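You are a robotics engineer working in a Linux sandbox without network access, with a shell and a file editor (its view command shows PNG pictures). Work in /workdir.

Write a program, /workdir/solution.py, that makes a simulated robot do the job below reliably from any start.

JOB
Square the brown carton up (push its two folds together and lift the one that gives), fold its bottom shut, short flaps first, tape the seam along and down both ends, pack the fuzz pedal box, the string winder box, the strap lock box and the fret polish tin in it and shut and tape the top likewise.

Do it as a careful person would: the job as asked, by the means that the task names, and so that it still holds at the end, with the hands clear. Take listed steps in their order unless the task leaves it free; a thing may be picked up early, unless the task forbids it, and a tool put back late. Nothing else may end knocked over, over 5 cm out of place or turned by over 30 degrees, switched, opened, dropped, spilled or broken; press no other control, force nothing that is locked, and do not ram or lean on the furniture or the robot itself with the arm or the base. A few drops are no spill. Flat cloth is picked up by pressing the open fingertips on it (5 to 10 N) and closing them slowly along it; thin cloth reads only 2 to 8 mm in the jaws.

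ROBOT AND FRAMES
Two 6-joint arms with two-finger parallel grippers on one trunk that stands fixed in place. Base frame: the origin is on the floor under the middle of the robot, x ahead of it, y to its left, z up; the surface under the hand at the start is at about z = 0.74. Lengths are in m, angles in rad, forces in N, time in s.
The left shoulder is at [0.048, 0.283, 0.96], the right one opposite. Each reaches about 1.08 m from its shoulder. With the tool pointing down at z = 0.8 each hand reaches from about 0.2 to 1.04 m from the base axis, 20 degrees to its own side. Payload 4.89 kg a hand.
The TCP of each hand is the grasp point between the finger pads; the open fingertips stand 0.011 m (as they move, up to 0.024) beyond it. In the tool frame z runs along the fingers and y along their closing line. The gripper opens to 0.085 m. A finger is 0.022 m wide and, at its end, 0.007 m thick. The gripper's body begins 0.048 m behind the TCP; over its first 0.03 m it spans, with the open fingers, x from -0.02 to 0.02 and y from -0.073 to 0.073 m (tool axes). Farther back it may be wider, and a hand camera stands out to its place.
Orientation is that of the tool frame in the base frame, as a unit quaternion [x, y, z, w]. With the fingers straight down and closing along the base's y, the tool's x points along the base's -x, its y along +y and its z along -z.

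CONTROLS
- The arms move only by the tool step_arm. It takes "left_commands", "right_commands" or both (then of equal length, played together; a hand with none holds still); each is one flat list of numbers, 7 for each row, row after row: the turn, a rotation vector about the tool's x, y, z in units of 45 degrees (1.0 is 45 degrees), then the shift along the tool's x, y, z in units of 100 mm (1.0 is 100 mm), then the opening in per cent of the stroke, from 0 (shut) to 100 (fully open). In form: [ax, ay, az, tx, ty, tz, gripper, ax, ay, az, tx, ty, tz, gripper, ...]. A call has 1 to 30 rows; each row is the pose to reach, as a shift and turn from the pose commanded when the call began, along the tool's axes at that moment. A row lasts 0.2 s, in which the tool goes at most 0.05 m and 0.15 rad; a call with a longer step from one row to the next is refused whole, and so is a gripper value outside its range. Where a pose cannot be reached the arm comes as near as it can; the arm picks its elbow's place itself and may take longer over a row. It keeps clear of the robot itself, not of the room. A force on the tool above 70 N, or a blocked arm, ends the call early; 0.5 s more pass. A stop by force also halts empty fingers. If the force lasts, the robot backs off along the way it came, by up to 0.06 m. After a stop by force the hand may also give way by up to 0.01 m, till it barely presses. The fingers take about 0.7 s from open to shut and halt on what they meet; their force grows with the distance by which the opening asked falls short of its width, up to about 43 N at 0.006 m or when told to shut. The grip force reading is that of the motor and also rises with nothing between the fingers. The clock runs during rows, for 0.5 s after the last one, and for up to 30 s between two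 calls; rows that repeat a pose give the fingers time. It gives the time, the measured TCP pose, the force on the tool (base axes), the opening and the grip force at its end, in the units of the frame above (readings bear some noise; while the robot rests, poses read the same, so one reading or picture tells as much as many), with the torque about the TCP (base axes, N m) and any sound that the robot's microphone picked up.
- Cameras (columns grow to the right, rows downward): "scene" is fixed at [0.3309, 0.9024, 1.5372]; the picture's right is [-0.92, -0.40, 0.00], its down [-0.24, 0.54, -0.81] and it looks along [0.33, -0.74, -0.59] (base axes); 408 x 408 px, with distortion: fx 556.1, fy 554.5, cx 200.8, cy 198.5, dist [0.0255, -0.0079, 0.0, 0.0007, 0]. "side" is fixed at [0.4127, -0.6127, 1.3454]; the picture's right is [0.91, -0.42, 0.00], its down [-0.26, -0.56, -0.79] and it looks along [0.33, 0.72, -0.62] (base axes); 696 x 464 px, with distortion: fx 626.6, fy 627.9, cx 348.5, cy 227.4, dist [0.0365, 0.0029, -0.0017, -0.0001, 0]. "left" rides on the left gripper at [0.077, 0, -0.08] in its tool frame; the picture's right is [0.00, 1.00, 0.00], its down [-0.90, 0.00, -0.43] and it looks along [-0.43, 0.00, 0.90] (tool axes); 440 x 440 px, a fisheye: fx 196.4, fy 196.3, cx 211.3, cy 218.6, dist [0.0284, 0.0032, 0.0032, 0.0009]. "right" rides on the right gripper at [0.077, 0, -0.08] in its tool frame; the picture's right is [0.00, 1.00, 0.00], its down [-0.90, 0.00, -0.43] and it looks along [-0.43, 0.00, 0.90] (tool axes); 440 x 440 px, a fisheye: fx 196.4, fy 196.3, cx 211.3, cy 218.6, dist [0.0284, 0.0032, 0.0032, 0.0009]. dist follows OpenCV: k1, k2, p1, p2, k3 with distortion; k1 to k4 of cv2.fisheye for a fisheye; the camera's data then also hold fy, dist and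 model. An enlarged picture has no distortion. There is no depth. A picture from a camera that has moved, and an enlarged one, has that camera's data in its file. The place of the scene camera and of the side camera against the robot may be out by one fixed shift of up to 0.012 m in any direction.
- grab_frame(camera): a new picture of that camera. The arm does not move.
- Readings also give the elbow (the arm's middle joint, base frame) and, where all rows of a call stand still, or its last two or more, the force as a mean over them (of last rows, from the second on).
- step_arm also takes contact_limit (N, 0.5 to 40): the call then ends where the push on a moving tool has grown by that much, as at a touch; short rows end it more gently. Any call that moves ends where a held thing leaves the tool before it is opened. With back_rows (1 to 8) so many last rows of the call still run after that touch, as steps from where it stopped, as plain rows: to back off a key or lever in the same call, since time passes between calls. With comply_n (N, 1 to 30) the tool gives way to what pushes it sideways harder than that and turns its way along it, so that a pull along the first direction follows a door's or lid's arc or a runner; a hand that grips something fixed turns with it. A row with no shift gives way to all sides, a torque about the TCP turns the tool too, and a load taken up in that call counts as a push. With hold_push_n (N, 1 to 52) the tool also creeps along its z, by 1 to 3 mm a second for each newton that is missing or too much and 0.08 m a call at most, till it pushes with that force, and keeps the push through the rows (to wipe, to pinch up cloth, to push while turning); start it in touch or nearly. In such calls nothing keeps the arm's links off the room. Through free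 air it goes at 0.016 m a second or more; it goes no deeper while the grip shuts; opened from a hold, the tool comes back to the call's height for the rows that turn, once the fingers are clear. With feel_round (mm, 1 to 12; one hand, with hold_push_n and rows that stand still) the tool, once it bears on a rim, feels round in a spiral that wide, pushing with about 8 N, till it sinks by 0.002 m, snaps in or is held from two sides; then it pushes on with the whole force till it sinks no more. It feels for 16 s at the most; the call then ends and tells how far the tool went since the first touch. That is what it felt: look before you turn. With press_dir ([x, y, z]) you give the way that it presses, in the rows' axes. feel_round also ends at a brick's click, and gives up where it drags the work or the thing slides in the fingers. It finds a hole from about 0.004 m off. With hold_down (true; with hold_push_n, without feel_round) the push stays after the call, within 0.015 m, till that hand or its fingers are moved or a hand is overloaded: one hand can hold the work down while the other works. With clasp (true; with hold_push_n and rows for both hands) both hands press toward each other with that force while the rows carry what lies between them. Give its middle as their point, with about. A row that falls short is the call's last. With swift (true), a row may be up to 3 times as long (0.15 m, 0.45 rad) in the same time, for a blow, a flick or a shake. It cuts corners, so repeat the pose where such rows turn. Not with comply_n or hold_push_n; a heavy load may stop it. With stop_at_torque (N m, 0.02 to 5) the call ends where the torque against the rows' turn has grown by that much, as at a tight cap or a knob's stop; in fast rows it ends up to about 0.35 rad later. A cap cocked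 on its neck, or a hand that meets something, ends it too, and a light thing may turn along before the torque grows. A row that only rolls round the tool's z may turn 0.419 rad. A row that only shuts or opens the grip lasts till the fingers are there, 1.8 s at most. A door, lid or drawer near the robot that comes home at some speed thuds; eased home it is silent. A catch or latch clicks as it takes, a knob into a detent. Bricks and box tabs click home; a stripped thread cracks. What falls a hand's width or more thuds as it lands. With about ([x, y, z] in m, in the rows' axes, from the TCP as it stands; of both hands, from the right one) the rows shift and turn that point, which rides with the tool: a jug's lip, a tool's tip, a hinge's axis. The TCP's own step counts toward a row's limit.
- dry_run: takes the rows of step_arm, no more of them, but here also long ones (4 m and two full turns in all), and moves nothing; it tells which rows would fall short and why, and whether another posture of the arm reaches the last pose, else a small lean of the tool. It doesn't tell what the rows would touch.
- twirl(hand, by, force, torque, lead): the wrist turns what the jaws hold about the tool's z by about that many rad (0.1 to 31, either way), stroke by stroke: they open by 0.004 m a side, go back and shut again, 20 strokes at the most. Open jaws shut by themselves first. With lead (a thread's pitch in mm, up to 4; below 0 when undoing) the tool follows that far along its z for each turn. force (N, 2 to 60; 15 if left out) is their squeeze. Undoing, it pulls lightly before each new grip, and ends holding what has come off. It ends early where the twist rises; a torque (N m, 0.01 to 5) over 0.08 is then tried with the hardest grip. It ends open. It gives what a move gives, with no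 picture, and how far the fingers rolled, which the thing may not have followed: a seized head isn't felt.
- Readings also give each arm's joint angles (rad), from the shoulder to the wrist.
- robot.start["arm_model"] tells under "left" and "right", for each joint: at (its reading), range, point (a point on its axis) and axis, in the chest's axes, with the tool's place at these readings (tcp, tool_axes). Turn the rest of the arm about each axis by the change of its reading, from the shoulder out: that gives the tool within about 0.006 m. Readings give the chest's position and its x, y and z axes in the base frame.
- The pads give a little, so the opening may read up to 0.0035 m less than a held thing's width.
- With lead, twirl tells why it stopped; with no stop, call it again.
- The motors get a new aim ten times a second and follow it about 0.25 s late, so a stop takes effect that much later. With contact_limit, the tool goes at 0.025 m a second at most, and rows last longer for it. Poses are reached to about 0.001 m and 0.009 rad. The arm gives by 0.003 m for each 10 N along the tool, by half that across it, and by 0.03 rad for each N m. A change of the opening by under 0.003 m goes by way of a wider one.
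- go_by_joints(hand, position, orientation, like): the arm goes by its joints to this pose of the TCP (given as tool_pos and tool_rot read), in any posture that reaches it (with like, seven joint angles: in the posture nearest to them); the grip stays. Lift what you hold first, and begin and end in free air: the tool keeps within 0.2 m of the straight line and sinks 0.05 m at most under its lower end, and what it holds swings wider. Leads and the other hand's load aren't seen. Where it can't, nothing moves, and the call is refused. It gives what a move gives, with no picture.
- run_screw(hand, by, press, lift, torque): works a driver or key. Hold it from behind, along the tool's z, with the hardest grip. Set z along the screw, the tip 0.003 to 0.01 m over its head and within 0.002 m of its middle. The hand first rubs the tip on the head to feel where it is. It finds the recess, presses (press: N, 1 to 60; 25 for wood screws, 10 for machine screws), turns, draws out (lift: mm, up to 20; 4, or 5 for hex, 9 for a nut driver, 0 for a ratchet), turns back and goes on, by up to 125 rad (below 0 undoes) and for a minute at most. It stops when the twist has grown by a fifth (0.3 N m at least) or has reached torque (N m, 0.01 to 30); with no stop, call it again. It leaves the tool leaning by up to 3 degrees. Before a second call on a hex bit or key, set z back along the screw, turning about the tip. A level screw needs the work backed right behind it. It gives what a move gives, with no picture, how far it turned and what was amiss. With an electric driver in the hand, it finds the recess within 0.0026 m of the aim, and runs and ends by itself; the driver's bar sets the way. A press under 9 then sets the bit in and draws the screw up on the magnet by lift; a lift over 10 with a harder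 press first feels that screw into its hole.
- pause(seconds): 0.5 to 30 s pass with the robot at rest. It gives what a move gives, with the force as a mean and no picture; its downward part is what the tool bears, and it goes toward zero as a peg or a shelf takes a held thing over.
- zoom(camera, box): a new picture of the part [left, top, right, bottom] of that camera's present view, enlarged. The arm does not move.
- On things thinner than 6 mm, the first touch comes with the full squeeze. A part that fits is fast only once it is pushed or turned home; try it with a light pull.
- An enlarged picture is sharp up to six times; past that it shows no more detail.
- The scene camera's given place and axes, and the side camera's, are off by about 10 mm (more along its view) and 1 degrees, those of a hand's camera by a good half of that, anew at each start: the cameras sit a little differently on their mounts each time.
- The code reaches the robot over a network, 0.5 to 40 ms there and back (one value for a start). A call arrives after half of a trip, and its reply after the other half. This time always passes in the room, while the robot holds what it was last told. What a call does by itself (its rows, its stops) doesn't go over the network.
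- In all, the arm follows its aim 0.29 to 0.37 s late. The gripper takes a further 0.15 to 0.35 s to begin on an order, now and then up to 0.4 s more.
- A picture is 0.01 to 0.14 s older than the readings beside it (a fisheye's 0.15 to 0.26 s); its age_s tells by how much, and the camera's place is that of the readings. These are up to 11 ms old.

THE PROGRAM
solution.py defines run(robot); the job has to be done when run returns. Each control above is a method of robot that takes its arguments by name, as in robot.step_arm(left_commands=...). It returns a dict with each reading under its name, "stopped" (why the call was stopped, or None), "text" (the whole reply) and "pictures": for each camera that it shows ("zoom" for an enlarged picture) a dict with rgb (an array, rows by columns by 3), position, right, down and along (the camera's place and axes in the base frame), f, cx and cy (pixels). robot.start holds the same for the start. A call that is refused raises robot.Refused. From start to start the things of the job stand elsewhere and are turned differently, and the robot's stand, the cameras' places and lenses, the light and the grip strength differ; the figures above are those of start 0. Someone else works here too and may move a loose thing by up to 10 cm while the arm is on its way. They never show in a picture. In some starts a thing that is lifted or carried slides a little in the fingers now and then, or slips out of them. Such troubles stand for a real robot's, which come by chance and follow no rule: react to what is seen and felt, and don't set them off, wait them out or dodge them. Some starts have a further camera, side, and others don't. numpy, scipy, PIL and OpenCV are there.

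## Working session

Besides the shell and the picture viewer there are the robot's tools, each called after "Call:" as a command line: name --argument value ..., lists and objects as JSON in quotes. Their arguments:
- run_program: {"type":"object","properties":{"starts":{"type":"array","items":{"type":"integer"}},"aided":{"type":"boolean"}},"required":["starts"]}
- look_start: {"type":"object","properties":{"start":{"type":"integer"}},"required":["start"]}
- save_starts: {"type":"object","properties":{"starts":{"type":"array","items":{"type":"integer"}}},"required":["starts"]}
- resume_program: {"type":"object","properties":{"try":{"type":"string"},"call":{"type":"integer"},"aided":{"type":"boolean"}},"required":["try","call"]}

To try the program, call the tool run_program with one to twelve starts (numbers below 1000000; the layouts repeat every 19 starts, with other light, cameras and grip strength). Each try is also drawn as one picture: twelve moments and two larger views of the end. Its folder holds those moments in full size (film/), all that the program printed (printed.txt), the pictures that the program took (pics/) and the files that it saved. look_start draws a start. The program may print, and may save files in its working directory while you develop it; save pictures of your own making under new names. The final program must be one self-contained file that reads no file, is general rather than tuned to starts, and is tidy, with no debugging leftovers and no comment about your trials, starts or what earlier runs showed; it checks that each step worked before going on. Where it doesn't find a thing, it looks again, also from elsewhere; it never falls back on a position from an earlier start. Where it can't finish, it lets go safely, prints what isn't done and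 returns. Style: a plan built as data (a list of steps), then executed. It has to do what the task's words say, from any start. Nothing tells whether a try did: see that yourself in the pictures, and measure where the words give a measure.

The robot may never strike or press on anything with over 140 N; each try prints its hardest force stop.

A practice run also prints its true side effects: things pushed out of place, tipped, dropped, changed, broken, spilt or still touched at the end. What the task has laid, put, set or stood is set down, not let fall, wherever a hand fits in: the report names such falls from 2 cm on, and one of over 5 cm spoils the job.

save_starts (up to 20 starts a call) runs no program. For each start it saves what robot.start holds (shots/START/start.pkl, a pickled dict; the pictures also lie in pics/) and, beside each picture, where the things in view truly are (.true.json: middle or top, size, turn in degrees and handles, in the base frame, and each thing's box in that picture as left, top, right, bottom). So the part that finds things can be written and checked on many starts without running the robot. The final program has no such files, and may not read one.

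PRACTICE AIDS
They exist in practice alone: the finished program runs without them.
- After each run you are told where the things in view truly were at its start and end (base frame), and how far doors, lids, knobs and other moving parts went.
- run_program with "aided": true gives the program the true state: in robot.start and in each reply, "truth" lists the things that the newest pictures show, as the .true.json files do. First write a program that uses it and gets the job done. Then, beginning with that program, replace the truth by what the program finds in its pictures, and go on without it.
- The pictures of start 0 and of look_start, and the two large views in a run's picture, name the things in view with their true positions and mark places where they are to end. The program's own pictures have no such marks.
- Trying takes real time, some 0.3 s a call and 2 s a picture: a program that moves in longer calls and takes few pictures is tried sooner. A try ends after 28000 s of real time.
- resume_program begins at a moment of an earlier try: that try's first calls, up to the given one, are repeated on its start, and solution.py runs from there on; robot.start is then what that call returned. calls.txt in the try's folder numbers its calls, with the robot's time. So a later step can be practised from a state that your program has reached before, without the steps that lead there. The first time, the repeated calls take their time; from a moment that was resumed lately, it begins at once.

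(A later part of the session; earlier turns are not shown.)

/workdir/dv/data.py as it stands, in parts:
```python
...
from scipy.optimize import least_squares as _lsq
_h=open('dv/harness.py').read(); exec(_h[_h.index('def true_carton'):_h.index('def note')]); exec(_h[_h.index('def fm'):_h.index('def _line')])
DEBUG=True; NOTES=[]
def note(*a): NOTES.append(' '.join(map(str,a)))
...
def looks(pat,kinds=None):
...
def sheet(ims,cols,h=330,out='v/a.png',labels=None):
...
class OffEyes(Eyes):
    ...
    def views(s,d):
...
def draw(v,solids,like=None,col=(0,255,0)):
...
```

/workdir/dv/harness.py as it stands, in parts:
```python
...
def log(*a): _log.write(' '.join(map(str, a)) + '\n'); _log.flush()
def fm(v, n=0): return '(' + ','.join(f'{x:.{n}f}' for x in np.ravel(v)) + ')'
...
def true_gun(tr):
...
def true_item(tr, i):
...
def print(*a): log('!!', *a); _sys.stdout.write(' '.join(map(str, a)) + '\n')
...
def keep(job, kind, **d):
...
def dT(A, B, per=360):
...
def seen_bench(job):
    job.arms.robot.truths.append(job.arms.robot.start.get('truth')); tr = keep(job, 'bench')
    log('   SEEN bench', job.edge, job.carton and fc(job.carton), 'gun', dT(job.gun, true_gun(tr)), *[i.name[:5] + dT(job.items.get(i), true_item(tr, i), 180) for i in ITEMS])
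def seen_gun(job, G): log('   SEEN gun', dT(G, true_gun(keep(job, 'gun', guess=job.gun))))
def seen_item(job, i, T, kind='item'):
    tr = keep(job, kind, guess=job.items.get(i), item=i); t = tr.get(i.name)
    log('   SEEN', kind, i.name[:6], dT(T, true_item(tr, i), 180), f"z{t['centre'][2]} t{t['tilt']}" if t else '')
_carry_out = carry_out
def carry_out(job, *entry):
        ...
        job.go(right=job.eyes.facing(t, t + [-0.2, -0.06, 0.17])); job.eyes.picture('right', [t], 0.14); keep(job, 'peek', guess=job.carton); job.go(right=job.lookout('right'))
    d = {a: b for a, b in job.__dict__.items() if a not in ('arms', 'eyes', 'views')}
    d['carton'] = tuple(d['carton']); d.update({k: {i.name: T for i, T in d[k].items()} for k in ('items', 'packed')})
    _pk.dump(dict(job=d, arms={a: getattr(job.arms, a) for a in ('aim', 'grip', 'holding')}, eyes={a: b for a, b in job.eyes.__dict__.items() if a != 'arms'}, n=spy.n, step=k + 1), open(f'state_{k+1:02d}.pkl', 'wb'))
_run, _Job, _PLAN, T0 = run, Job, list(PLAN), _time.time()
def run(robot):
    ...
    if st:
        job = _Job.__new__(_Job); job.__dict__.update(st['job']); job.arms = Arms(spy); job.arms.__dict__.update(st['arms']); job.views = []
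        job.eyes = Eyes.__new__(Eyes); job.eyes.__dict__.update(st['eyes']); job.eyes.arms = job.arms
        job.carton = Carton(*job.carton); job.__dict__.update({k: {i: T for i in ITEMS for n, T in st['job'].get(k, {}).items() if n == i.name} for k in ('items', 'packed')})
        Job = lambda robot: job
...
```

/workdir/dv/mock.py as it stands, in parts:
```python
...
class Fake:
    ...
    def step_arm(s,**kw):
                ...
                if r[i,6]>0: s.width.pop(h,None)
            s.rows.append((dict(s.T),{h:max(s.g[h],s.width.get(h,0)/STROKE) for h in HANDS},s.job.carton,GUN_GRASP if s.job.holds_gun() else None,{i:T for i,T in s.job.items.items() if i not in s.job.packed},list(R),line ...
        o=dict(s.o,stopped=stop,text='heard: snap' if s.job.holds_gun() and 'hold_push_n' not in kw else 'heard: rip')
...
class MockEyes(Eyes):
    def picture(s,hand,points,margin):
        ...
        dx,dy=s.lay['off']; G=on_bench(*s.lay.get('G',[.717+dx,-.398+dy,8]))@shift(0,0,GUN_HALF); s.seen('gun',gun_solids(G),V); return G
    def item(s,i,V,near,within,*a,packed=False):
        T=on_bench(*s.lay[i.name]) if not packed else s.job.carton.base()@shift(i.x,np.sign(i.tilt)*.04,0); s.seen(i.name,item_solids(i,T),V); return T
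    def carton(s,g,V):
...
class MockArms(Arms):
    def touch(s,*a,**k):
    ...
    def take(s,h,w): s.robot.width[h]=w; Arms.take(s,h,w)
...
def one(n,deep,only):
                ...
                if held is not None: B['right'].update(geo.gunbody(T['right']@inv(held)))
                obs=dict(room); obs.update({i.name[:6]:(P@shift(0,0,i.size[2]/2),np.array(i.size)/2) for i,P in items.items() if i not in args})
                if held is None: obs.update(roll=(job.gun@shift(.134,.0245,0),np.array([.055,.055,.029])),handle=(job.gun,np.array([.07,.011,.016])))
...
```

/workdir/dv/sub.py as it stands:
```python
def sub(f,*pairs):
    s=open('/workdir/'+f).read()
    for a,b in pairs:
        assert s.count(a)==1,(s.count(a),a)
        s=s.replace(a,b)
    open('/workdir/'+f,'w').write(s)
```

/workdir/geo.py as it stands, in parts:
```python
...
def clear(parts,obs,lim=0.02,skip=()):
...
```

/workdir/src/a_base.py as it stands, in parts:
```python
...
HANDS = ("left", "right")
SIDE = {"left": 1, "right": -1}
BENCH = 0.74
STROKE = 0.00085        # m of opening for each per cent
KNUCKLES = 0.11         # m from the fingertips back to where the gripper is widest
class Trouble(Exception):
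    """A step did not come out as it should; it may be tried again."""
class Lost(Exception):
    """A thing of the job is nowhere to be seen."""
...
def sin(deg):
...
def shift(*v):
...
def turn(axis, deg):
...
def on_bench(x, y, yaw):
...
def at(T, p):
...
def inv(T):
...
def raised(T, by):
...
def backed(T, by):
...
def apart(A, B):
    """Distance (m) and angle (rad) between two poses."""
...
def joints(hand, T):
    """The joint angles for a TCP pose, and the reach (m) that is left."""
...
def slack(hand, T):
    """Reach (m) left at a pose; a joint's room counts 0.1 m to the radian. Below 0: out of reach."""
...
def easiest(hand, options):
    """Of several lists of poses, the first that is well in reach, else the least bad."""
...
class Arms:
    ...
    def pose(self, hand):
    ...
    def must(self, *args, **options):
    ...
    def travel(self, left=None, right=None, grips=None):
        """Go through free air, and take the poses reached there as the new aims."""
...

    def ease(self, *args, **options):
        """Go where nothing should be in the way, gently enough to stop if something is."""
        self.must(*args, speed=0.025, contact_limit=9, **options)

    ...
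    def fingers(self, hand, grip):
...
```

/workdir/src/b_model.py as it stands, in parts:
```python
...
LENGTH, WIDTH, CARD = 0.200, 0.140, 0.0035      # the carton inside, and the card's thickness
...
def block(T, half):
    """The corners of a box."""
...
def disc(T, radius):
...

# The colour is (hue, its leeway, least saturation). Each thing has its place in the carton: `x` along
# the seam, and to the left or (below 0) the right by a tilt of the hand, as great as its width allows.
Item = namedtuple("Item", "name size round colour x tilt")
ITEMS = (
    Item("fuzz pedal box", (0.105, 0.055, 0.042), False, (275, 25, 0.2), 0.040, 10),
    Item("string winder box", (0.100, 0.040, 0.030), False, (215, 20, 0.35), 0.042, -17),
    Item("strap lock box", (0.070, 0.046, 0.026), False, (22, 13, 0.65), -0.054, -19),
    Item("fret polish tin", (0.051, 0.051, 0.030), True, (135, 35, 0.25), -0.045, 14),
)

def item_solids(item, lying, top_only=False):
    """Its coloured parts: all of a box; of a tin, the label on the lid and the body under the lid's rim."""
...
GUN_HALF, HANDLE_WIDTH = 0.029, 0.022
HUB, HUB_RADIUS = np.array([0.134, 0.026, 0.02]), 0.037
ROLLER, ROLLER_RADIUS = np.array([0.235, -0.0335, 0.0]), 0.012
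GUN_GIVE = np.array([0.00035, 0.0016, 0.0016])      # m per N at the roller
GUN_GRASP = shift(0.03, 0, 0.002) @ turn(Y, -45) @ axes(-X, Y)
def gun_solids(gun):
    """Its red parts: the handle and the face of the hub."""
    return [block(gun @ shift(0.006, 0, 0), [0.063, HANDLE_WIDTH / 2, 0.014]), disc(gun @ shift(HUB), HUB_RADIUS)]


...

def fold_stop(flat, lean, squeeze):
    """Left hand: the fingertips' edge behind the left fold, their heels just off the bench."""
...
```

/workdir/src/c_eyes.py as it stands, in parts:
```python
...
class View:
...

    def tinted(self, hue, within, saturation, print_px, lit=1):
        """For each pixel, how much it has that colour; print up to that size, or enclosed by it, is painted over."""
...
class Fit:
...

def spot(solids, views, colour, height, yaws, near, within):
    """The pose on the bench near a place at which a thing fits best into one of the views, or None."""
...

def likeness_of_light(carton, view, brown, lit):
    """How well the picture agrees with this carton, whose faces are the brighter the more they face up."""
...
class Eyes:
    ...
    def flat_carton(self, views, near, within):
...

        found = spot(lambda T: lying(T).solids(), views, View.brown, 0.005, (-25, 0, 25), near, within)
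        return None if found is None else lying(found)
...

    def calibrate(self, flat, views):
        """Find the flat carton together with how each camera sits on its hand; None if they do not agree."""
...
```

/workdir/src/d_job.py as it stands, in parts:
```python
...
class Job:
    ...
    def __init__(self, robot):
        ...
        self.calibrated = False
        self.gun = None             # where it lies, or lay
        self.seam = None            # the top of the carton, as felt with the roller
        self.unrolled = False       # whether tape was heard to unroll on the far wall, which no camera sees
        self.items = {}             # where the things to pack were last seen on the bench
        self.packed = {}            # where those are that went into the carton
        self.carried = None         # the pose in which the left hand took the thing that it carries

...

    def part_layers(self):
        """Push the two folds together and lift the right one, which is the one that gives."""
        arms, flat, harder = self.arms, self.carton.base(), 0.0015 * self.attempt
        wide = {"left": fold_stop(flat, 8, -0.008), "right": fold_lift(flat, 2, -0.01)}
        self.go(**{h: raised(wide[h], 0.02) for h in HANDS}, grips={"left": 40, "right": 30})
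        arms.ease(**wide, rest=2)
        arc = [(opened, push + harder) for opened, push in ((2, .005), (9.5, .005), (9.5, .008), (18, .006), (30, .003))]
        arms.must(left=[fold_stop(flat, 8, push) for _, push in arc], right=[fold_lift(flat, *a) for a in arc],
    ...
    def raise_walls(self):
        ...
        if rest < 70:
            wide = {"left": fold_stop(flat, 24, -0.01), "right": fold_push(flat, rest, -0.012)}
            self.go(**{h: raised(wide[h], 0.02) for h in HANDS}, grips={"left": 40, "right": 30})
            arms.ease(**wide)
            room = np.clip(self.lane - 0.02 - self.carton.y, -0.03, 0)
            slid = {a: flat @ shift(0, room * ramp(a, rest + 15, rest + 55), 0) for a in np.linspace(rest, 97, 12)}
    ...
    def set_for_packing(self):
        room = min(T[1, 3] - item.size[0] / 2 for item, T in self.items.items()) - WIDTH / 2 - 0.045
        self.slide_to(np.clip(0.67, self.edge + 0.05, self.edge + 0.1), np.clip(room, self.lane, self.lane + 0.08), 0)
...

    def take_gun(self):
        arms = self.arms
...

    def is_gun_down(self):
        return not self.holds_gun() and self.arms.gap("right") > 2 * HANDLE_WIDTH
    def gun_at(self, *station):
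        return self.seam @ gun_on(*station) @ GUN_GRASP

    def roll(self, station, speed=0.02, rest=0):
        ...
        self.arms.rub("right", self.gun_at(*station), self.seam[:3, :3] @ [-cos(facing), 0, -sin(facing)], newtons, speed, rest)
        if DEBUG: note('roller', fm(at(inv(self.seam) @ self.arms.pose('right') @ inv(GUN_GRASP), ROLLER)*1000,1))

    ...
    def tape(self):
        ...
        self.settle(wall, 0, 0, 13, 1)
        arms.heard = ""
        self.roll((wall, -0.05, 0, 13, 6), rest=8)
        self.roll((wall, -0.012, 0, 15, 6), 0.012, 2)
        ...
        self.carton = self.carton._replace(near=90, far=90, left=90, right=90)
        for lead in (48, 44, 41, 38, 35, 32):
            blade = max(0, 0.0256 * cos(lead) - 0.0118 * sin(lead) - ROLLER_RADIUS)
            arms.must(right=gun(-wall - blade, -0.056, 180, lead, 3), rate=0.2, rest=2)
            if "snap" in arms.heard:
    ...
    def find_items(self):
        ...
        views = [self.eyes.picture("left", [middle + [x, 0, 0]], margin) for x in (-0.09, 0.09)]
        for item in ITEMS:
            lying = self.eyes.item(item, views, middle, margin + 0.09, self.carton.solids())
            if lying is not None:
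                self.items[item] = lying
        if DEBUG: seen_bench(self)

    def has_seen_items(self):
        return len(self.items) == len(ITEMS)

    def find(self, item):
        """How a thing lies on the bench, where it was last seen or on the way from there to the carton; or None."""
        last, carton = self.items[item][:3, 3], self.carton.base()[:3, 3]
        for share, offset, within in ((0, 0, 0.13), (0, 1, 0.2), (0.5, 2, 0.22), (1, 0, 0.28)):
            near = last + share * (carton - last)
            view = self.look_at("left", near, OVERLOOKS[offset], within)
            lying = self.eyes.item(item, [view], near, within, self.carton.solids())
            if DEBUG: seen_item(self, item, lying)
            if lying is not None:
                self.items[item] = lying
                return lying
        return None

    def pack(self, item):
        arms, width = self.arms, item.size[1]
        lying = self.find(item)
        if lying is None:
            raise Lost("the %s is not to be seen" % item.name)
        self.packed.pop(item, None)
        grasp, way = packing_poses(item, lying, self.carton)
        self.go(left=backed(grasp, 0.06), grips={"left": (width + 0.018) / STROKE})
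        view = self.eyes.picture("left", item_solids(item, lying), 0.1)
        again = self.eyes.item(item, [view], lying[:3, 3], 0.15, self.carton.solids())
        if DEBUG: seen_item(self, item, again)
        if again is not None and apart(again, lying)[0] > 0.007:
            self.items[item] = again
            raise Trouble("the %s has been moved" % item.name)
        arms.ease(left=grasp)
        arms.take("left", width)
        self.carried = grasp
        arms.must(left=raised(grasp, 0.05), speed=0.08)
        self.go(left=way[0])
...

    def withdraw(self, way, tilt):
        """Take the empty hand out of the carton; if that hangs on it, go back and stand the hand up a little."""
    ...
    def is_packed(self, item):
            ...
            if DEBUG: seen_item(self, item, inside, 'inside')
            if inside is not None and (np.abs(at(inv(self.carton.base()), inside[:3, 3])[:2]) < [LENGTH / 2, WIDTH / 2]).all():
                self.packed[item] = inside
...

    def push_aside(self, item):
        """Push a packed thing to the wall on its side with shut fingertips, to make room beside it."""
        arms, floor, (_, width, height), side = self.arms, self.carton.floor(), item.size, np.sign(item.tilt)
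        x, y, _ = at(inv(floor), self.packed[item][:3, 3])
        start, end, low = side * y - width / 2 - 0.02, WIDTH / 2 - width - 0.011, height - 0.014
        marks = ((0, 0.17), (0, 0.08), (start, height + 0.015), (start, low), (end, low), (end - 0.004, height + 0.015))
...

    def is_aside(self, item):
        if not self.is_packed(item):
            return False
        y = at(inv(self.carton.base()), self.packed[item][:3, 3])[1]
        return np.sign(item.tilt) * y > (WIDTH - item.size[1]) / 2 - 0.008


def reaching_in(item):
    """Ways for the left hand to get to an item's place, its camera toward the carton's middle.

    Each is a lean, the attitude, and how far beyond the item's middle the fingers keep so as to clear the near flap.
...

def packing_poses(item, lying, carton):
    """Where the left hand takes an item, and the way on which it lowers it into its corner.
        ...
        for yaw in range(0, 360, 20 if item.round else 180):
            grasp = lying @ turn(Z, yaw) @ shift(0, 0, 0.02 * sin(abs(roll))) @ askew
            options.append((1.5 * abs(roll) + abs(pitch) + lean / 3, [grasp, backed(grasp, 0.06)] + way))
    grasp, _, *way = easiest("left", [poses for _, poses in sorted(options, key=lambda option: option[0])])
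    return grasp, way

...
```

View /workdir/v/a.png

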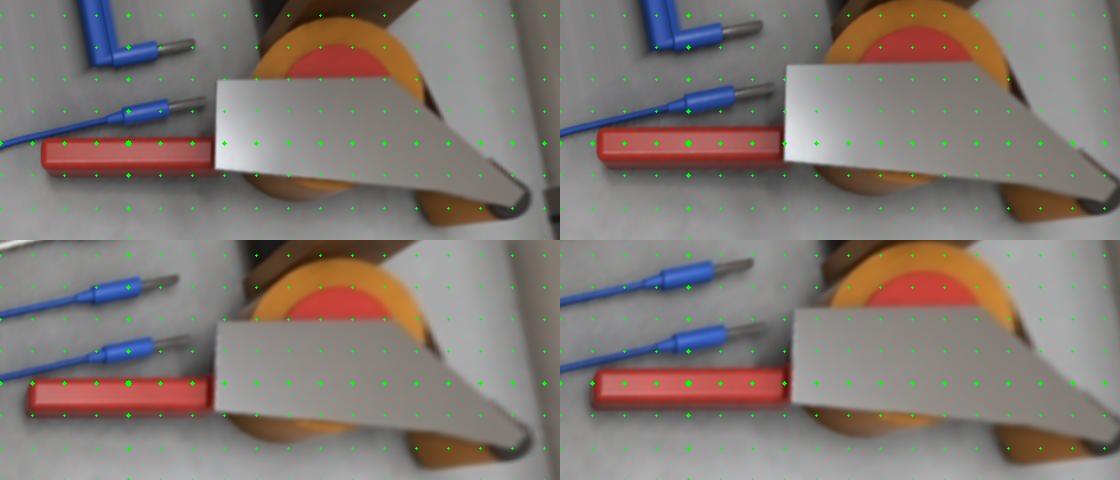

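```bash
cd /workdir && cp -r src src_v2 && cat > /tmp/e1.py <<'E'
exec(open('/workdir/dv/sub.py').read())
sub('src/b_model.py',
('''Item = namedtuple("Item", "name size round colour x tilt")''','''Item = namedtuple("Item", "name size round colour x tilt pose", defaults=[None])'''),
('''def item_solids(item, lying, top_only=False):''','''def ways_to_lie(item):
    """An item as it lies flat and, if it is a box, on its side."""
    length, width, height = item.size
    return [item] + [item._replace(size=(length, height, width))] * (not item.round)


def item_solids(item, lying, top_only=False):'''),
('''HUB, HUB_RADIUS = np.array([0.134, 0.026, 0.02]), 0.037
''','''HUB, HUB_RADIUS = np.array([0.134, 0.026, 0.02]), 0.037
HANDLE_END, PLATE_EDGE = -0.057, 0.042              # x and y
'''),
('''    """Its red parts: the handle and the face of the hub."""
    return [block(gun @ shift(0.006, 0, 0), [0.063, HANDLE_WIDTH / 2, 0.014]), disc(gun @ shift(HUB), HUB_RADIUS)]
''','''    """Its red parts: the handle and the face of the hub, of which the plate hides most if it lies upside down."""
    hub, handle_front = disc(shift(HUB), HUB_RADIUS), 0.069
    if gun[2, 2] < -0.5:
        hub, handle_front = hub[hub[:, 1] > PLATE_EDGE] * [1, 1, -1], 0.055
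    handle = block(shift((handle_front + HANDLE_END) / 2, 0, 0), [(handle_front - HANDLE_END) / 2, HANDLE_WIDTH / 2, 0.014])
    return [at(gun, handle), at(gun, hub)]
'''),
('''def fold_stop(flat, lean, squeeze):''','''# Balls that make up a hand, as (x, y, z, radius) in its frame: fingers, knuckles, body and camera.
HAND = np.array([(0, -0.035, 0.005, 0.015), (0, 0.035, 0.005, 0.015), (0, -0.055, -0.08, 0.02), (0, 0.055, -0.08, 0.02),
                 (0, 0, -0.11, 0.053), (0.079, 0, -0.097, 0.022)])


def room_beside(carton, T):
    """How far a hand keeps from the open carton."""
    half = np.array([LENGTH / 2 + CARD, WIDTH / 2 + CARD, carton.height()])
    beyond = np.abs(at(inv(carton.base()) @ T, HAND[:, :3])) - half
    return (np.linalg.norm(np.maximum(beyond, 0), axis=1) - HAND[:, 3]).min()


def fold_stop(flat, lean, squeeze):'''))

s=open('src/c_eyes.py').read()
a=s.index('def spot('); b=s.index('def likeness_of_light')
s=s[:a]+'''def spot(shapes, views, colour, yaws, near, within):
    """Which of a thing's shapes fits best into one of the views, and its pose on the bench near a place; or None.

    A shape is a function from a pose to solids, and the height of its largest patch. The first is the usual one.
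    """
    found = []
    for view in views:
        likeness = colour(view)
        _, _, stats, centres = cv2.connectedComponentsWithStats((likeness > 0.5).astype(np.uint8))
        patches = sorted(zip(stats[1:, 4], map(tuple, centres[1:])), reverse=True)[:12]
        for (k, (solids, height)), (area, centre) in product(enumerate(shapes), patches):
            fit = Fit(lambda numbers: solids(on_bench(*numbers)), [view], [likeness])
            x, y, _ = view.on_level(centre, BENCH + height)
            whole = view.cover(fit.solids([x, y, 0])).sum()
            if np.hypot(x - near[0], y - near[1]) > within or not 0.15 * whole < area < 2 * whole:
                continue
            _, numbers = max((fit.rough([x, y, yaw], [0.016, 0.016, 16]) for yaw in yaws), key=lambda t: t[0])
            numbers, share = fit.fine(numbers, [0.01, 0.01, 10])
            found.append((share * fit.filled(numbers) * view.shows(fit.solids(numbers)), k, numbers))
    worth, k, numbers = max(found, key=lambda t: t[0] - 0.15 * t[1], default=(0, 0, None))
    if DEBUG: note('spot', '%.2f' % worth, k, fm([max([t[0] for t in found if t[1] == j] + [0]) for j in range(len(shapes))], 2))
    return (k, on_bench(*numbers)) if worth > 0.45 else None


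'''+s[b:]
a=s.index('        found = spot(lambda T: lying(T)'); b=s.index('    def calibrate(self, flat')
s=s[:a]+'''        found = spot([(lambda T: lying(T).solids(), 0.005)], views, View.brown, (-25, 0, 25), near, within)
        return found and lying(found[1])

    def gun(self, views, near, within):
        """How the tape gun lies, or None."""
        ways = (shift(-HUB[0], -HUB[1], GUN_HALF), shift(0, 0, GUN_HALF) @ turn(X, 180))
        shapes = [(lambda T, way=way: gun_solids(T @ way), z) for way, z in zip(ways, (GUN_HALF + HUB[2], GUN_HALF))]
        found = spot(shapes, views, View.red, range(0, 360, 30), near, within)
        return found and found[1] @ ways[found[0]]

    def item(self, item, views, near, within, hidden=(), packed=False):
        """A thing to pack, with its pose and its size as it lies; or None. What the `hidden` solids cover is left out.

        In the carton only its top is lit well enough to tell its colour. The tin's label pales where it glares.
        """
        def colour(view):
            hue, leeway, saturation = item.colour
            bright = view.rgb.max(2) / self.lit[view.hand]
            pale = np.interp(bright, [0.9, 1.2, 1.6], [1, 0.6, 0.25]) if item.round else 1
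            print_px = 0.016 * view.f / np.linalg.norm(view.camera[:3, 3] - [*near[:2], BENCH])
            lit = ramp(bright, 0.42, 0.55) if packed else 1
            return view.tinted(hue, leeway, saturation * pale, print_px, lit) * (1 - view.cover(hidden))

        ways = ways_to_lie(item)
        shapes = [(lambda T, way=way: item_solids(way, raised(T, 2 * CARD * packed), packed), way.size[2]) for way in ways]
        found = spot(shapes, views, colour, (0,) if item.round else (0, 60, 120), near, within)
        return found and ways[found[0]]._replace(pose=found[1])

'''+s[b:]
s=s.replace('''    def tinted(self, hue''','''    def red(self):
        return self.tinted(2, 12, 0.25, 3)

    def tinted(self, hue''')
open('src/c_eyes.py','w').write(s)
E
python3 /tmp/e1.py && cat > dv/x18.py <<'E'
exec(open('/workdir/dv/data.py').read())
import collections
pat=sys.argv[1]; R=collections.defaultdict(list); t0=time.time()
for d in looks(pat,['gun','item','inside','bench']):
    e=OffEyes(d); V=e.views(d); c=Carton(*d['carton'])
    if d['kind']=='gun':
        T=true_gun(d['truth']); NOTES.clear(); G=e.gun(V[-1:],at(d['guess'],[.07,0,0]),.3); fl=d['truth']['red tape gun']['tilt']>90
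        R['gun'].append(NOTES[0])
        if G is None or fl or G[2,2]<0: print(d['id'],'gun',NOTES,dT(G,T))
        continue
    if d['kind']=='bench' and c.stance!='bottom': continue
    for i in ITEMS:
        if d['kind']!='bench' and d['item'][0]!=i.name: continue
        T=true_item(d['truth'],i)
        if T is None: continue
        NOTES.clear(); inside=d['kind']=='inside'; isin=np.hypot(T[0,3]-c.x,T[1,3]-c.y)<.1
        if inside!=isin: continue
        v=V[-2:] if d['kind']=='bench' else V[-1:]
        close=np.linalg.norm(v[-1].camera[:3,3]-T[:3,3])<.22
        if close: continue
        P=e.item(i,v,T[:3,3],.12 if inside else .25,() if inside else c.solids(),inside)
        R[i.name[:5]+d['kind']].append(NOTES[0])
        if P is None or P.size!=i.size or np.linalg.norm((P.pose-T)[:2,3])>.005: print(d['id'],d['kind'],i.name[:6],NOTES,dT(P and P.pose,T,180))
for k,v in R.items():
    W=np.array([[float(x) for x in n.split()[3].strip('()').split(',')]+[0] for n in v if n.count(',')<2 and 1],dtype=object)
    a=np.array([w[0] for w in W],float); b=np.array([w[1] for w in W],float); print(k,len(a),'usual',fm(np.percentile(a,[0,10,50]),2),'other',fm(np.percentile(b,[50,90,100]),2),'max diff %.2f'%(b-a).max())
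print(time.time()-t0)
E
(python3 dv/x18.py '052_*' > /tmp/o1.txt 2>&1 &) ; python3 dv/x18.py '051_*' > /tmp/o2.txt 2>&1; sleep 45; cat /tmp/o1.txt /tmp/o2.txt
```

```text
052s31/321 inside strap  ['spot 0.13 0 (0.13,0.00)'] NONE
052s31/323 inside strap  ['spot 0.14 0 (0.14,0.00)'] NONE
052s31/325 inside strap  ['spot 0.15 0 (0.15,0.00)'] NONE
gun 19 usual (0.47,0.66,0.87) other (0.41,0.41,0.41) max diff -0.31
fuzz bench 11 usual (0.71,0.73,0.90) other (0.46,0.70,0.83) max diff 0.12
strinbench 11 usual (0.71,0.73,0.83) other (0.63,0.82,0.82) max diff -0.08
strapbench 11 usual (0.56,0.68,0.83) other (0.40,0.48,0.54) max diff -0.25
fret bench 11 usual (0.48,0.68,0.75) other (0.00,0.00,0.00) max diff -0.48
fuzz item 10 usual (0.70,0.75,0.79) other (0.36,0.46,0.46) max diff -0.24
fuzz inside 14 usual (0.69,0.82,0.89) other (0.47,0.47,0.48) max diff -0.23
strinitem 8 usual (0.63,0.64,0.76) other (0.42,0.49,0.55) max diff -0.22
strininside 7 usual (0.92,0.93,0.96) other (0.48,0.48,0.48) max diff -0.45
strapitem 9 usual (0.66,0.66,0.72) other (0.25,0.40,0.48) max diff -0.18
strapinside 17 usual (0.13,0.15,0.85) other (0.15,0.19,0.21) max diff -0.13
fret item 7 usual (0.60,0.62,0.64) other (0.00,0.00,0.00) max diff -0.60
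fret inside 7 usual (0.78,0.80,0.93) other (0.00,0.00,0.00) max diff -0.78
34.038461446762085
051s1/187 bench fuzz p ['spot 0.83 0 (0.83,0.43)'] (797,118) y99 err(-0.4,6.5) -0.7
051s12/305 inside strap  ['spot 0.30 0 (0.30,0.00)'] NONE
051s13/259 inside strap  ['spot 0.15 0 (0.15,0.00)'] NONE
051s17/260 inside strap  ['spot 0.17 0 (0.17,0.00)'] NONE
051s17/262 inside strap  ['spot 0.18 0 (0.18,0.00)'] NONE
051s17/272 inside strap  ['spot 0.18 0 (0.18,0.00)'] NONE
051s17/358 gun ['spot 0.53 1 (0.00,0.53)'] (834,-724) y11 err(0.8,3.0) -0.9
051s17/360 gun ['spot 0.83 1 (0.07,0.83)'] (833,-724) y11 err(-0.5,2.9) -0.7
051s17/362 gun ['spot 0.58 1 (0.05,0.58)'] (832,-724) y12 err(-1.4,2.9) +0.4
gun 18 usual (0.00,0.06,0.89) other (0.41,0.55,0.83) max diff 0.76
fuzz bench 8 usual (0.72,0.78,0.87) other (0.45,0.62,0.66) max diff -0.06
strinbench 8 usual (0.80,0.81,0.89) other (0.60,0.78,0.83) max diff -0.10
strapbench 8 usual (0.59,0.71,0.79) other (0.35,0.50,0.59) max diff -0.21
fret bench 8 usual (0.65,0.67,0.74) other (0.00,0.00,0.00) max diff -0.65
fuzz item 8 usual (0.69,0.70,0.83) other (0.28,0.43,0.49) max diff -0.29
fuzz inside 16 usual (0.62,0.71,0.93) other (0.46,0.47,0.47) max diff -0.16
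strinitem 8 usual (0.71,0.74,0.78) other (0.46,0.56,0.72) max diff -0.04
strininside 8 usual (0.93,0.95,0.96) other (0.38,0.48,0.48) max diff -0.45
strapitem 8 usual (0.62,0.68,0.74) other (0.27,0.48,0.52) max diff -0.17
strapinside 21 usual (0.15,0.18,0.87) other (0.17,0.20,0.47) max diff -0.15
fret item 12 usual (0.47,0.61,0.71) other (0.00,0.00,0.00) max diff -0.47
fret inside 6 usual (0.75,0.78,0.89) other (0.00,0.00,0.00) max diff -0.75
31.998444080352783
```

```bash
cd /workdir && cat > dv/x19.py <<'E'
exec(open('/workdir/dv/data.py').read())
ims=[];L=[]; i=ITEMS[2]
for d in list(looks('052_start31',['inside']))+list(looks('051_start1[27]',['inside'])):
    if d['id'] not in('052s31/321','052s31/323','051s12/305','051s17/260','051s17/272','052s31/325'): continue
    e=OffEyes(d); v=e.views(d)[-1]; T=true_item(d['truth'],i); S=item_solids(i,raised(T,.007),True)
    bright=v.rgb.max(2)/e.lit['left']; like=v.tinted(*i.colour,.016*v.f/np.linalg.norm(v.camera[:3,3]-T[:3,3]),ramp(bright,.42,.55))
    hsv=cv2.cvtColor(v.rgb,cv2.COLOR_RGB2HSV); hsv[...,2]=bright
    print(d['id'],fm(np.percentile(hsv[v.cover(S)>0],[25,50,75],axis=0).T,2))
    p=v.project(T[:3,3]).astype(int); r=150; sl=np.s_[max(0,p[1]-r):p[1]+r,max(0,p[0]-r):p[0]+r]
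    ims+=[draw(v,S)[sl],(like*255).astype(np.uint8)[sl]]; L+=[d['id'],'']
sheet(ims,6,230,labels=L)
E
python3 dv/x19.py
```

```text
052s31/321 (21.14,22.80,25.24,0.39,0.62,0.67,1.13,1.41,1.59)
052s31/323 (22.30,23.51,25.19,0.41,0.69,0.72,1.10,1.37,1.58)
052s31/325 (21.72,23.06,24.42,0.42,0.68,0.72,1.02,1.27,1.50)
051s12/305 (21.13,22.66,24.02,0.45,0.65,0.70,1.05,1.31,1.53)
051s17/260 (20.67,22.35,23.95,0.42,0.63,0.70,1.05,1.32,1.57)
051s17/272 (20.72,22.29,23.94,0.42,0.62,0.69,1.08,1.36,1.62)
```

View /workdir/v/a.png

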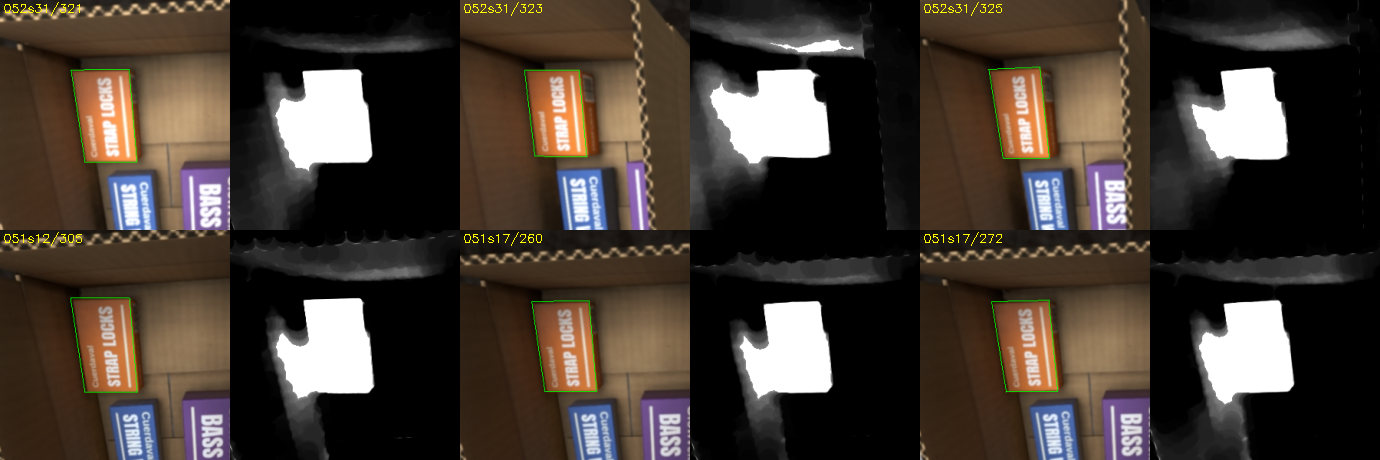

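```bash
cd /workdir && cat > dv/x20.py <<'E'
exec(open('/workdir/dv/data.py').read())
import collections; R=collections.defaultdict(list)
for d in looks('05[012]_*',['inside']):
    i=[i for i in ITEMS if i.name==d['item'][0]][0]; T=true_item(d['truth'],i); c=Carton(*d['carton'])
    if T is None or np.hypot(T[0,3]-c.x,T[1,3]-c.y)>.1: continue
    e=OffEyes(d); v=e.views(d)[-1]; S=item_solids(i,raised(T,.007),True)
    b=(v.rgb.max(2)/e.lit['left'])[v.cover(S)>0]; R[i.name].append(np.percentile(b,[10,30]))
for k,v in R.items(): print(k,len(v),np.percentile(v,[0,5,25,50],axis=0).T)
E
python3 dv/x20.py
```

```text
fuzz pedal box 36 [[0.522 0.531 0.617 0.661]
 [0.657 0.708 0.753 0.824]]
string winder box 18 [[0.791 0.802 0.814 0.871]
 [1.017 1.019 1.072 1.102]]
strap lock box 41 [[0.655 0.752 0.806 0.898]
 [0.894 1.    1.098 1.181]]
fret polish tin 15 [[0.656 0.677 0.731 0.787]
 [0.762 0.786 0.852 0.9  ]]
```

```bash
cd /workdir && cat > /tmp/e2.py <<'E'
exec(open('/workdir/dv/sub.py').read())
sub('src/b_model.py',
('''# The colour is (hue, its leeway, least saturation). Each thing has its place in the carton: `x` along
# the seam, and to the left or (below 0) the right by a tilt of the hand, as great as its width allows.''',
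'''# The colour is (hue, its leeway, least saturation, least brightness of its top against card's).
# Each thing has its place in the carton: `x` along the seam, and to the left or (below 0) the right
# by a tilt of the hand, as great as its width allows.'''),
('(275, 25, 0.2)','(275, 25, 0.2, 0.55)'),('(215, 20, 0.35)','(215, 20, 0.35, 0.55)'),('(22, 13, 0.65)','(22, 13, 0.65, 0.8)'),('(135, 35, 0.25)','(135, 35, 0.25, 0.55)'),
('''def item_solids(item, lying, top_only=False):''','''def item_solids(item, lying, top_only=False):'''))
sub('src/c_eyes.py',
('hue, leeway, saturation = item.colour','hue, leeway, saturation, least = item.colour'),
('ramp(bright, 0.42, 0.55) if packed','ramp(bright, 0.8 * least, least) if packed'))

s=open('src/d_job.py').read()
def between(a,b,new):
    global s
    i=s.index(a); j=s.index(b,i); s=s[:i]+new+s[j:]
def rep(a,b):
    global s
    assert s.count(a)==1,(s.count(a),a); s=s.replace(a,b)
rep('''        self.gun = None             # where it lies, or lay
''','''        self.gun = None             # where it was last seen
        self.gun_home = None        # where it lay when it was first taken
        self.grasp = GUN_GRASP      # the right hand's pose on the gun
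        self.handle = None          # how the handle's end looked to that hand's camera as it took hold
''')
rep('''        self.items = {}             # where the things to pack were last seen on the bench
        self.packed = {}            # where those are that went into the carton
''','''        self.items = {}             # by name, the things to pack as they were last seen on the bench
        self.packed = {}            # and as they lie in the carton, or should by now
''')
rep('''    def part_layers(self):
        """Push the two folds together and lift the right one, which is the one that gives."""
        arms, flat, harder = self.arms, self.carton.base(), 0.0015 * self.attempt
        wide = {"left": fold_stop(flat, 8, -0.008), "right": fold_lift(flat, 2, -0.01)}
        self.go(**{h: raised(wide[h], 0.02) for h in HANDS}, grips={"left": 40, "right": 30})
        arms.ease(**wide, rest=2)
''','''    def go_to_folds(self, left, right):
        """Lower the hands beside the two folds. On a second go, first brush aside what may lie at the left one."""
        if self.attempt:
            sweep = [raised(fold_stop(self.carton.base(), 0, inside), z) for inside, z in ((.024, .06), (.024, .018), (-.035, .018))]
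            self.go(left=sweep[0], grips={"left": 45})
            self.arms.ease(left=sweep[1:] + sweep[:1])
        self.go(raised(left, 0.05), raised(right, 0.05), grips={"left": 40, "right": 30})
        self.arms.ease(left, right, rest=2)

    def part_layers(self):
        """Push the two folds together and lift the right one, which is the one that gives."""
        arms, flat, harder = self.arms, self.carton.base(), 0.0015 * self.attempt
        self.go_to_folds(fold_stop(flat, 8, -0.008), fold_lift(flat, 2, -0.01))
''')
rep('''            wide = {"left": fold_stop(flat, 24, -0.01), "right": fold_push(flat, rest, -0.012)}
            self.go(**{h: raised(wide[h], 0.02) for h in HANDS}, grips={"left": 40, "right": 30})
            arms.ease(**wide)
''','''            self.go_to_folds(fold_stop(flat, 24, -0.01), fold_push(flat, rest, -0.012))
''')
rep('''min(T[1, 3] - item.size[0] / 2 for item, T in self.items.items())''','''min(item.pose[1, 3] - item.size[0] / 2 for item in self.items.values())''')
between('    def take_gun(self):','    def is_gun_down','''    def find_gun(self):
        for k, offset in enumerate(OVERLOOKS):
            middle = at(self.gun, [0.07, 0, 0])
            view = self.look_at("right", middle, np.multiply(offset, [1, 0.5, 1.08]), 0.25 if k else 0.17)
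            gun = self.eyes.gun([view], middle, 0.3)
            if DEBUG: seen_gun(self, gun)
            if gun is not None:
                self.gun = gun
                return gun
        raise Lost("the tape gun is not to be seen")

    def lift_gun(self, lying):
        arms, grasp = self.arms, lying @ GUN_GRASP
        if self.gun_home is None:
            self.gun_home = lying
        self.go(right=backed(grasp, 0.07), grips={"right": 80})
        arms.ease(right=grasp)
        arms.take("right", HANDLE_WIDTH)
        self.grasp, self.handle = GUN_GRASP, self.eyes.handle_end()
        arms.must(right=raised(grasp, 0.06), speed=0.06, rest=4)
        if DEBUG: note('gun torque', fm(np.array(arms.reply['right_ft_torque']) @ lying[:3, :3], 2))

    def turn_gun_over(self):
        """Roll the gun about its handle, and lay that out over the bench's edge, where the hand has room below."""
        arms, held = self.arms, shift(self.edge - 0.055, self.gun_home[1, 3], BENCH + GUN_HALF + 0.1)
        self.lift_gun(self.gun @ turn(X, 180))
        way = easiest("right", [[held @ turn(X, a) @ GUN_GRASP for a in np.linspace(0, end, 7)] for end in (180, -180)])
        arms.must(right=[raised(arms.aim["right"], 0.04), *way, raised(way[-1], -0.07)])
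        arms.touch("right", raised(way[-1], -0.12))
        arms.fingers("right", 70)
        self.gun, clear = raised(held, -0.1), shift(-0.08, 0, 0) @ backed(arms.aim["right"], 0.06)
        arms.must(right=[backed(arms.aim["right"], 0.06), clear, raised(clear, 0.2)])
        arms.travel(right=self.aside("right"))

    def take_gun(self):
        if self.find_gun()[2, 2] < 0:
            self.turn_gun_over()
            if self.find_gun()[2, 2] < 0:
                raise Trouble("the tape gun lies upside down")
        self.lift_gun(self.gun)

    def holds_gun(self):
        return self.arms.holding.get("right", 0) > HANDLE_WIDTH / 2

    def put_gun_back(self):
        arms, grasp = self.arms, self.gun_home @ self.grasp
        arms.travel(right=[raised(grasp, 0.25), raised(grasp, 0.03)])
        arms.touch("right", raised(grasp, -0.008), 3)
        arms.fingers("right", 70)
        self.gun = self.gun_home
        arms.must(right=backed(arms.aim["right"], 0.07), rest=3)

''')
rep('return self.seam @ gun_on(*station) @ GUN_GRASP','return self.seam @ gun_on(*station) @ self.grasp')
s=s.replace("@ inv(GUN_GRASP), ROLLER)","@ inv(self.grasp), ROLLER)")
rep('''                arms.must(right=gun(-wall - blade''' [4:],'''            arms.must(right=gun(-wall - blade''')
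rep('''        for lead in (48, 44''','''        arms.heard = ""
        for lead in (48, 44''')
between('''        for item in ITEMS:
            lying = self.eyes.item(item, views''','    def withdraw','''        for item in ITEMS:
            seen = self.eyes.item(item, views, middle, margin + 0.09, self.carton.solids())
            if seen:
                self.items[item.name] = seen
        if DEBUG: seen_bench(self)

    def has_seen_items(self):
        return len(self.items) == len(ITEMS)

    def find(self, item):
        """A thing as it lies on the bench, where it was last seen or on the way from there to the carton; or None."""
        last, carton = self.items[item.name].pose[:3, 3], self.carton.base()[:3, 3]
        for share, offset, within in ((0, 0, 0.13), (0, 1, 0.2), (0.5, 2, 0.22), (1, 0, 0.28)):
            near = last + share * (carton - last)
            view = self.look_at("left", near, OVERLOOKS[offset], within)
            seen = self.eyes.item(item, [view], near, within, self.carton.solids())
            if DEBUG: seen_item(self, item, seen)
            if seen:
                self.items[item.name] = seen
                return seen
        return None

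    def make_way(self, item):
        """Slide the carton to the right if the hand has no room to take a thing that lies beside it."""
        c = self.carton
        for y in c.y - np.array([0, 0.04, 0.08, 0.12]):
            grasp, _ = packing_poses(item, c._replace(y=y))
            if room_beside(c._replace(y=y), grasp) > 0.005:
                if y < c.y:
                    self.slide_to(c.x, y, 0)
                    self.inspect()
                return

    def pack(self, wanted):
        arms, item = self.arms, self.find(wanted)
        if not item:
            raise Lost("the %s is not to be seen" % wanted.name)
        self.packed.pop(item.name, None)
        self.make_way(item)
        (grasp, way), width = packing_poses(item, self.carton), item.size[1]
        self.go(left=backed(grasp, 0.06), grips={"left": (width + 0.018) / STROKE})
        view = self.eyes.picture("left", item_solids(item, item.pose), 0.1)
        again = self.eyes.item(item, [view], item.pose[:3, 3], 0.15, self.carton.solids())
        if DEBUG: seen_item(self, item, again)
        if again and apart(again.pose, item.pose)[0] > 0.007:
            self.items[item.name] = again
            raise Trouble("the %s has been moved" % item.name)
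        arms.ease(left=grasp)
        arms.take("left", width)
        self.carried = grasp
        arms.must(left=raised(grasp, 0.05), speed=0.08)
        self.packed[item.name] = item._replace(pose=self.carton.base() @ shift(item.x, KNUCKLES * sin(item.tilt), 0))
        self.go(left=way[0])
        arms.ease(left=way[1:3], limit=5)
        if self.attempt < 2:        # the last time, it is set down on whatever lies in its place
            arms.ease(left=way[3])
        arms.touch("left", raised(way[-1], -0.02), 2)
        arms.fingers("left", (width + 0.006) / STROKE)
        self.withdraw(way, item.tilt)

''')
between('''            if inside is not None and (np.abs''','    def push_aside','''            if inside and (np.abs(at(inv(self.carton.base()), inside.pose[:3, 3])[:2]) < [LENGTH / 2, WIDTH / 2]).all():
                self.packed[item.name] = inside
                return True
        if item.name not in self.packed or self.find(item):
            return False
        print("The %s is not seen in the carton, but went there and is nowhere on the bench." % item.name)
        return True

''')
rep('''        arms, floor, (_, width, height), side = self.arms, self.carton.floor(), item.size, np.sign(item.tilt)
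        x, y, _ = at(inv(floor), self.packed[item][:3, 3])
''','''        arms, floor, item, side = self.arms, self.carton.floor(), self.packed[item.name], np.sign(item.tilt)
        (x, y, _), (_, width, height) = at(inv(floor), item.pose[:3, 3]), item.size
''')
between('    def is_aside(self','\n\ndef reaching_in','''    def is_aside(self, item):
        """Whether it lies along its wall. If it will not go there, the next thing is set on it."""
        if not self.is_packed(item):
            raise Lost("the %s is no longer in the carton" % item.name)
        item = self.packed[item.name]
        y = at(inv(self.carton.base()), item.pose[:3, 3])[1]
        return np.sign(item.tilt) * y > (WIDTH - item.size[1]) / 2 - 0.008 or self.attempt > 0
''')
rep('def packing_poses(item, lying, carton):','def packing_poses(item, carton):')
rep('grasp = lying @ turn(Z, yaw)','grasp = item.pose @ turn(Z, yaw)')
rep('''            options.append((1.5 * abs(roll) + abs(pitch) + lean / 3, [grasp, backed(grasp, 0.06)] + way))
    grasp, _, *way = easiest("left", [poses for _, poses in sorted(options, key=lambda option: option[0])])
''','''            poses = [grasp, backed(grasp, 0.06)] + way
            cramped = min(room_beside(carton, T) for T in poses[:2]) < 0.005
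            options.append((cramped, 1.5 * abs(roll) + abs(pitch) + lean / 3, poses))
    grasp, _, *way = easiest("left", [poses for *_, poses in sorted(options, key=lambda option: option[:2])])
''')
open('src/d_job.py','w').write(s)
sub('src/a_base.py',
('''    def ease(self, *args, **options):''','''    def ease(self, *args, limit=9, **options):'''),
('speed=0.025, contact_limit=9,','speed=0.025, contact_limit=limit,'))
sub('src/c_eyes.py',
('''    def item(self, item, views''','''    def handle_end(self):
        """Placeholder."""
        return self.picture("right", [at(self.arms.pose("right") @ inv(GUN_GRASP), [HANDLE_END, 0, 0.005])], 0.03)

    def item(self, item, views'''))
sub('dv/harness.py',
("dT(job.items.get(i), true_item(tr, i), 180)","dT(job.items.get(i.name) and job.items[i.name].pose, true_item(tr, i), 180)"),
('''    tr = keep(job, kind, guess=job.items.get(i), item=i); t = tr.get(i.name)
    log('   SEEN', kind, i.name[:6], dT(T, true_item(tr, i), 180),''','''    tr = keep(job, kind, guess=job.items[i.name].pose, item=i); t = tr.get(i.name)
    log('   SEEN', kind, i.name[:6], 'ON SIDE' if T and T.size[1] < T.size[2] else '', dT(T and T.pose, true_item(tr, i), 180),'''),
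("d.update({k: {i.name: T for i, T in d[k].items()} for k in ('items', 'packed')})","d.update({k: {n: tuple(i) for n, i in d[k].items()} for k in ('items', 'packed')})"),
("job = _Job.__new__(_Job); job.__dict__.update(st['job'])","job = _Job.__new__(_Job); job.__dict__.update(dict(gun_home=None, grasp=GUN_GRASP, handle=None), **st['job'])"),
("{k: {i: T for i in ITEMS for n, T in st['job'].get(k, {}).items() if n == i.name} for k in ('items', 'packed')}","{k: {n: Item(*T) if isinstance(T, tuple) else i._replace(pose=T) for i in ITEMS for n, T in st['job'].get(k, {}).items() if n == i.name} for k in ('items', 'packed')}"),
("if a not in ('arms', 'eyes', 'views')}","if a not in ('arms', 'eyes', 'views') and not isinstance(b, View)}"))
sub('dv/mock.py',
("def item(s,i,V,near,within,*a,packed=False):","def handle_end(s): return np.array([HANDLE_END,0.])\n    def item(s,i,V,near,within,*a,packed=False):"),
("s.seen(i.name,item_solids(i,T),V); return T","s.seen(i.name,item_solids(i,T),V); return i._replace(pose=T)"),
("{i:T for i,T in s.job.items.items() if i not in s.job.packed}","{n:i for n,i in s.job.items.items() if n not in s.job.packed}"),
("{i.name[:6]:(P@shift(0,0,i.size[2]/2),np.array(i.size)/2) for i,P in items.items() if i not in args}","{i.name[:6]:(i.pose@shift(0,0,i.size[2]/2),np.array(i.size)/2) for i in items.values() if not(args and getattr(args[0],'name','')==i.name)}"))
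E
python3 /tmp/e2.py && ./mk && cat > /tmp/r.py <<'E'
exec(open('/workdir/dv/data.py').read())
for edge,y in ((.55,-.39),(.55,-.6),(.6,-.43),(.7,-.45),(.7,-.55),(.65,-.65),(.65,-.4)):
    held=shift(edge-.055,y,BENCH+GUN_HALF+.1)
    for end in (180,-180):
        way=[held@turn(X,a)@GUN_GRASP for a in np.linspace(0,end,7)]; low=raised(way[-1],-.11); clear=shift(-.08,0,0)@backed(low,.06)
        P=way+[low,clear,raised(clear,.2)]
        print(edge,y,end,fm([slack('right',T)*1e3 for T in P]),fm(joints('right',way[0])[0],2),fm(joints('right',low)[0],2))
E
python3 /tmp/r.py; python3 dv/x18.py '052_start3*' | grep -i "inside"; python3 dv/x18.py '051_start1[237]' | grep -i "inside"
```

```text
0.55 -0.39 180 (8,6,8,-6,20,13,18,18,4,45) (-0.37,0.33,2.68,3.76,1.31,-0.27) (-0.37,1.71,1.65,-0.53,1.31,-2.87)
0.55 -0.39 -180 (8,16,32,-6,21,34,18,18,4,45) (-0.37,0.33,2.68,3.76,1.31,-0.27) (-0.37,1.71,1.65,-0.53,1.31,-2.87)
0.55 -0.6 180 (19,31,31,24,31,51,57,31,24,60) (-0.95,0.29,2.57,3.38,0.96,-0.78) (-0.95,1.65,1.54,-0.48,0.96,-2.36)
0.55 -0.6 -180 (19,15,19,-10,24,47,57,31,24,60) (-0.95,0.29,2.57,3.38,0.96,-0.78) (-0.95,1.65,1.54,-0.48,0.96,-2.36)
0.6 -0.43 180 (22,22,22,-9,13,13,23,23,11,44) (-0.43,0.37,2.54,3.65,1.27,-0.31) (-0.43,1.69,1.53,-0.66,1.27,-2.83)
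0.6 -0.43 -180 (22,27,41,1,9,34,23,23,11,44) (-0.43,0.37,2.54,3.65,1.27,-0.31) (-0.43,1.69,1.53,-0.66,1.27,-2.83)
0.7 -0.45 180 (50,52,26,-7,2,1,18,18,16,30) (-0.37,0.49,2.26,3.49,1.31,-0.27) (-0.37,1.71,1.24,-0.95,1.31,-2.87)
0.7 -0.45 -180 (50,54,66,23,-16,8,18,18,16,30) (-0.37,0.49,2.26,3.49,1.31,-0.27) (-0.37,1.71,1.24,-0.95,1.31,-2.87)
0.7 -0.55 180 (55,60,21,-8,20,22,20,20,19,52) (-0.58,0.50,2.21,3.41,1.17,-0.43) (-0.58,1.71,1.18,-0.95,1.17,-2.71)
0.7 -0.55 -180 (55,54,63,18,-16,7,20,20,19,52) (-0.58,0.50,2.21,3.41,1.17,-0.43) (-0.58,1.71,1.18,-0.95,1.17,-2.71)
0.65 -0.65 180 (51,53,24,10,24,50,30,27,23,68) (-0.83,0.46,2.25,3.30,1.02,-0.65) (-0.83,1.69,1.20,-0.84,1.02,-2.49)
0.65 -0.65 -180 (51,46,51,5,-7,15,30,27,23,68) (-0.83,0.46,2.25,3.30,1.02,-0.65) (-0.83,1.69,1.20,-0.84,1.02,-2.49)
0.65 -0.4 180 (36,35,27,-6,7,-4,12,12,14,23) (-0.30,0.43,2.40,3.59,1.36,-0.21) (-0.30,1.69,1.39,-0.82,1.36,-2.93)
0.65 -0.4 -180 (36,42,56,16,-4,20,12,12,14,23) (-0.30,0.43,2.40,3.59,1.36,-0.21) (-0.30,1.69,1.39,-0.82,1.36,-2.93)
fuzz inside 6 usual (0.85,0.86,0.91) other (0.47,0.47,0.48) max diff -0.39
strininside 3 usual (0.96,0.96,0.97) other (0.47,0.48,0.48) max diff -0.49
strapinside 9 usual (0.78,0.78,0.92) other (0.16,0.24,0.45) max diff -0.51
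fret inside 3 usual (0.82,0.84,0.93) other (0.00,0.00,0.00) max diff -0.82
fuzz inside 6 usual (0.85,0.88,0.94) other (0.47,0.47,0.47) max diff -0.38
strininside 3 usual (0.96,0.96,0.97) other (0.27,0.44,0.48) max diff -0.49
strapinside 11 usual (0.80,0.82,0.88) other (0.18,0.19,0.20) max diff -0.64
fret inside 2 usual (0.75,0.77,0.84) other (0.00,0.00,0.00) max diff -0.75
```

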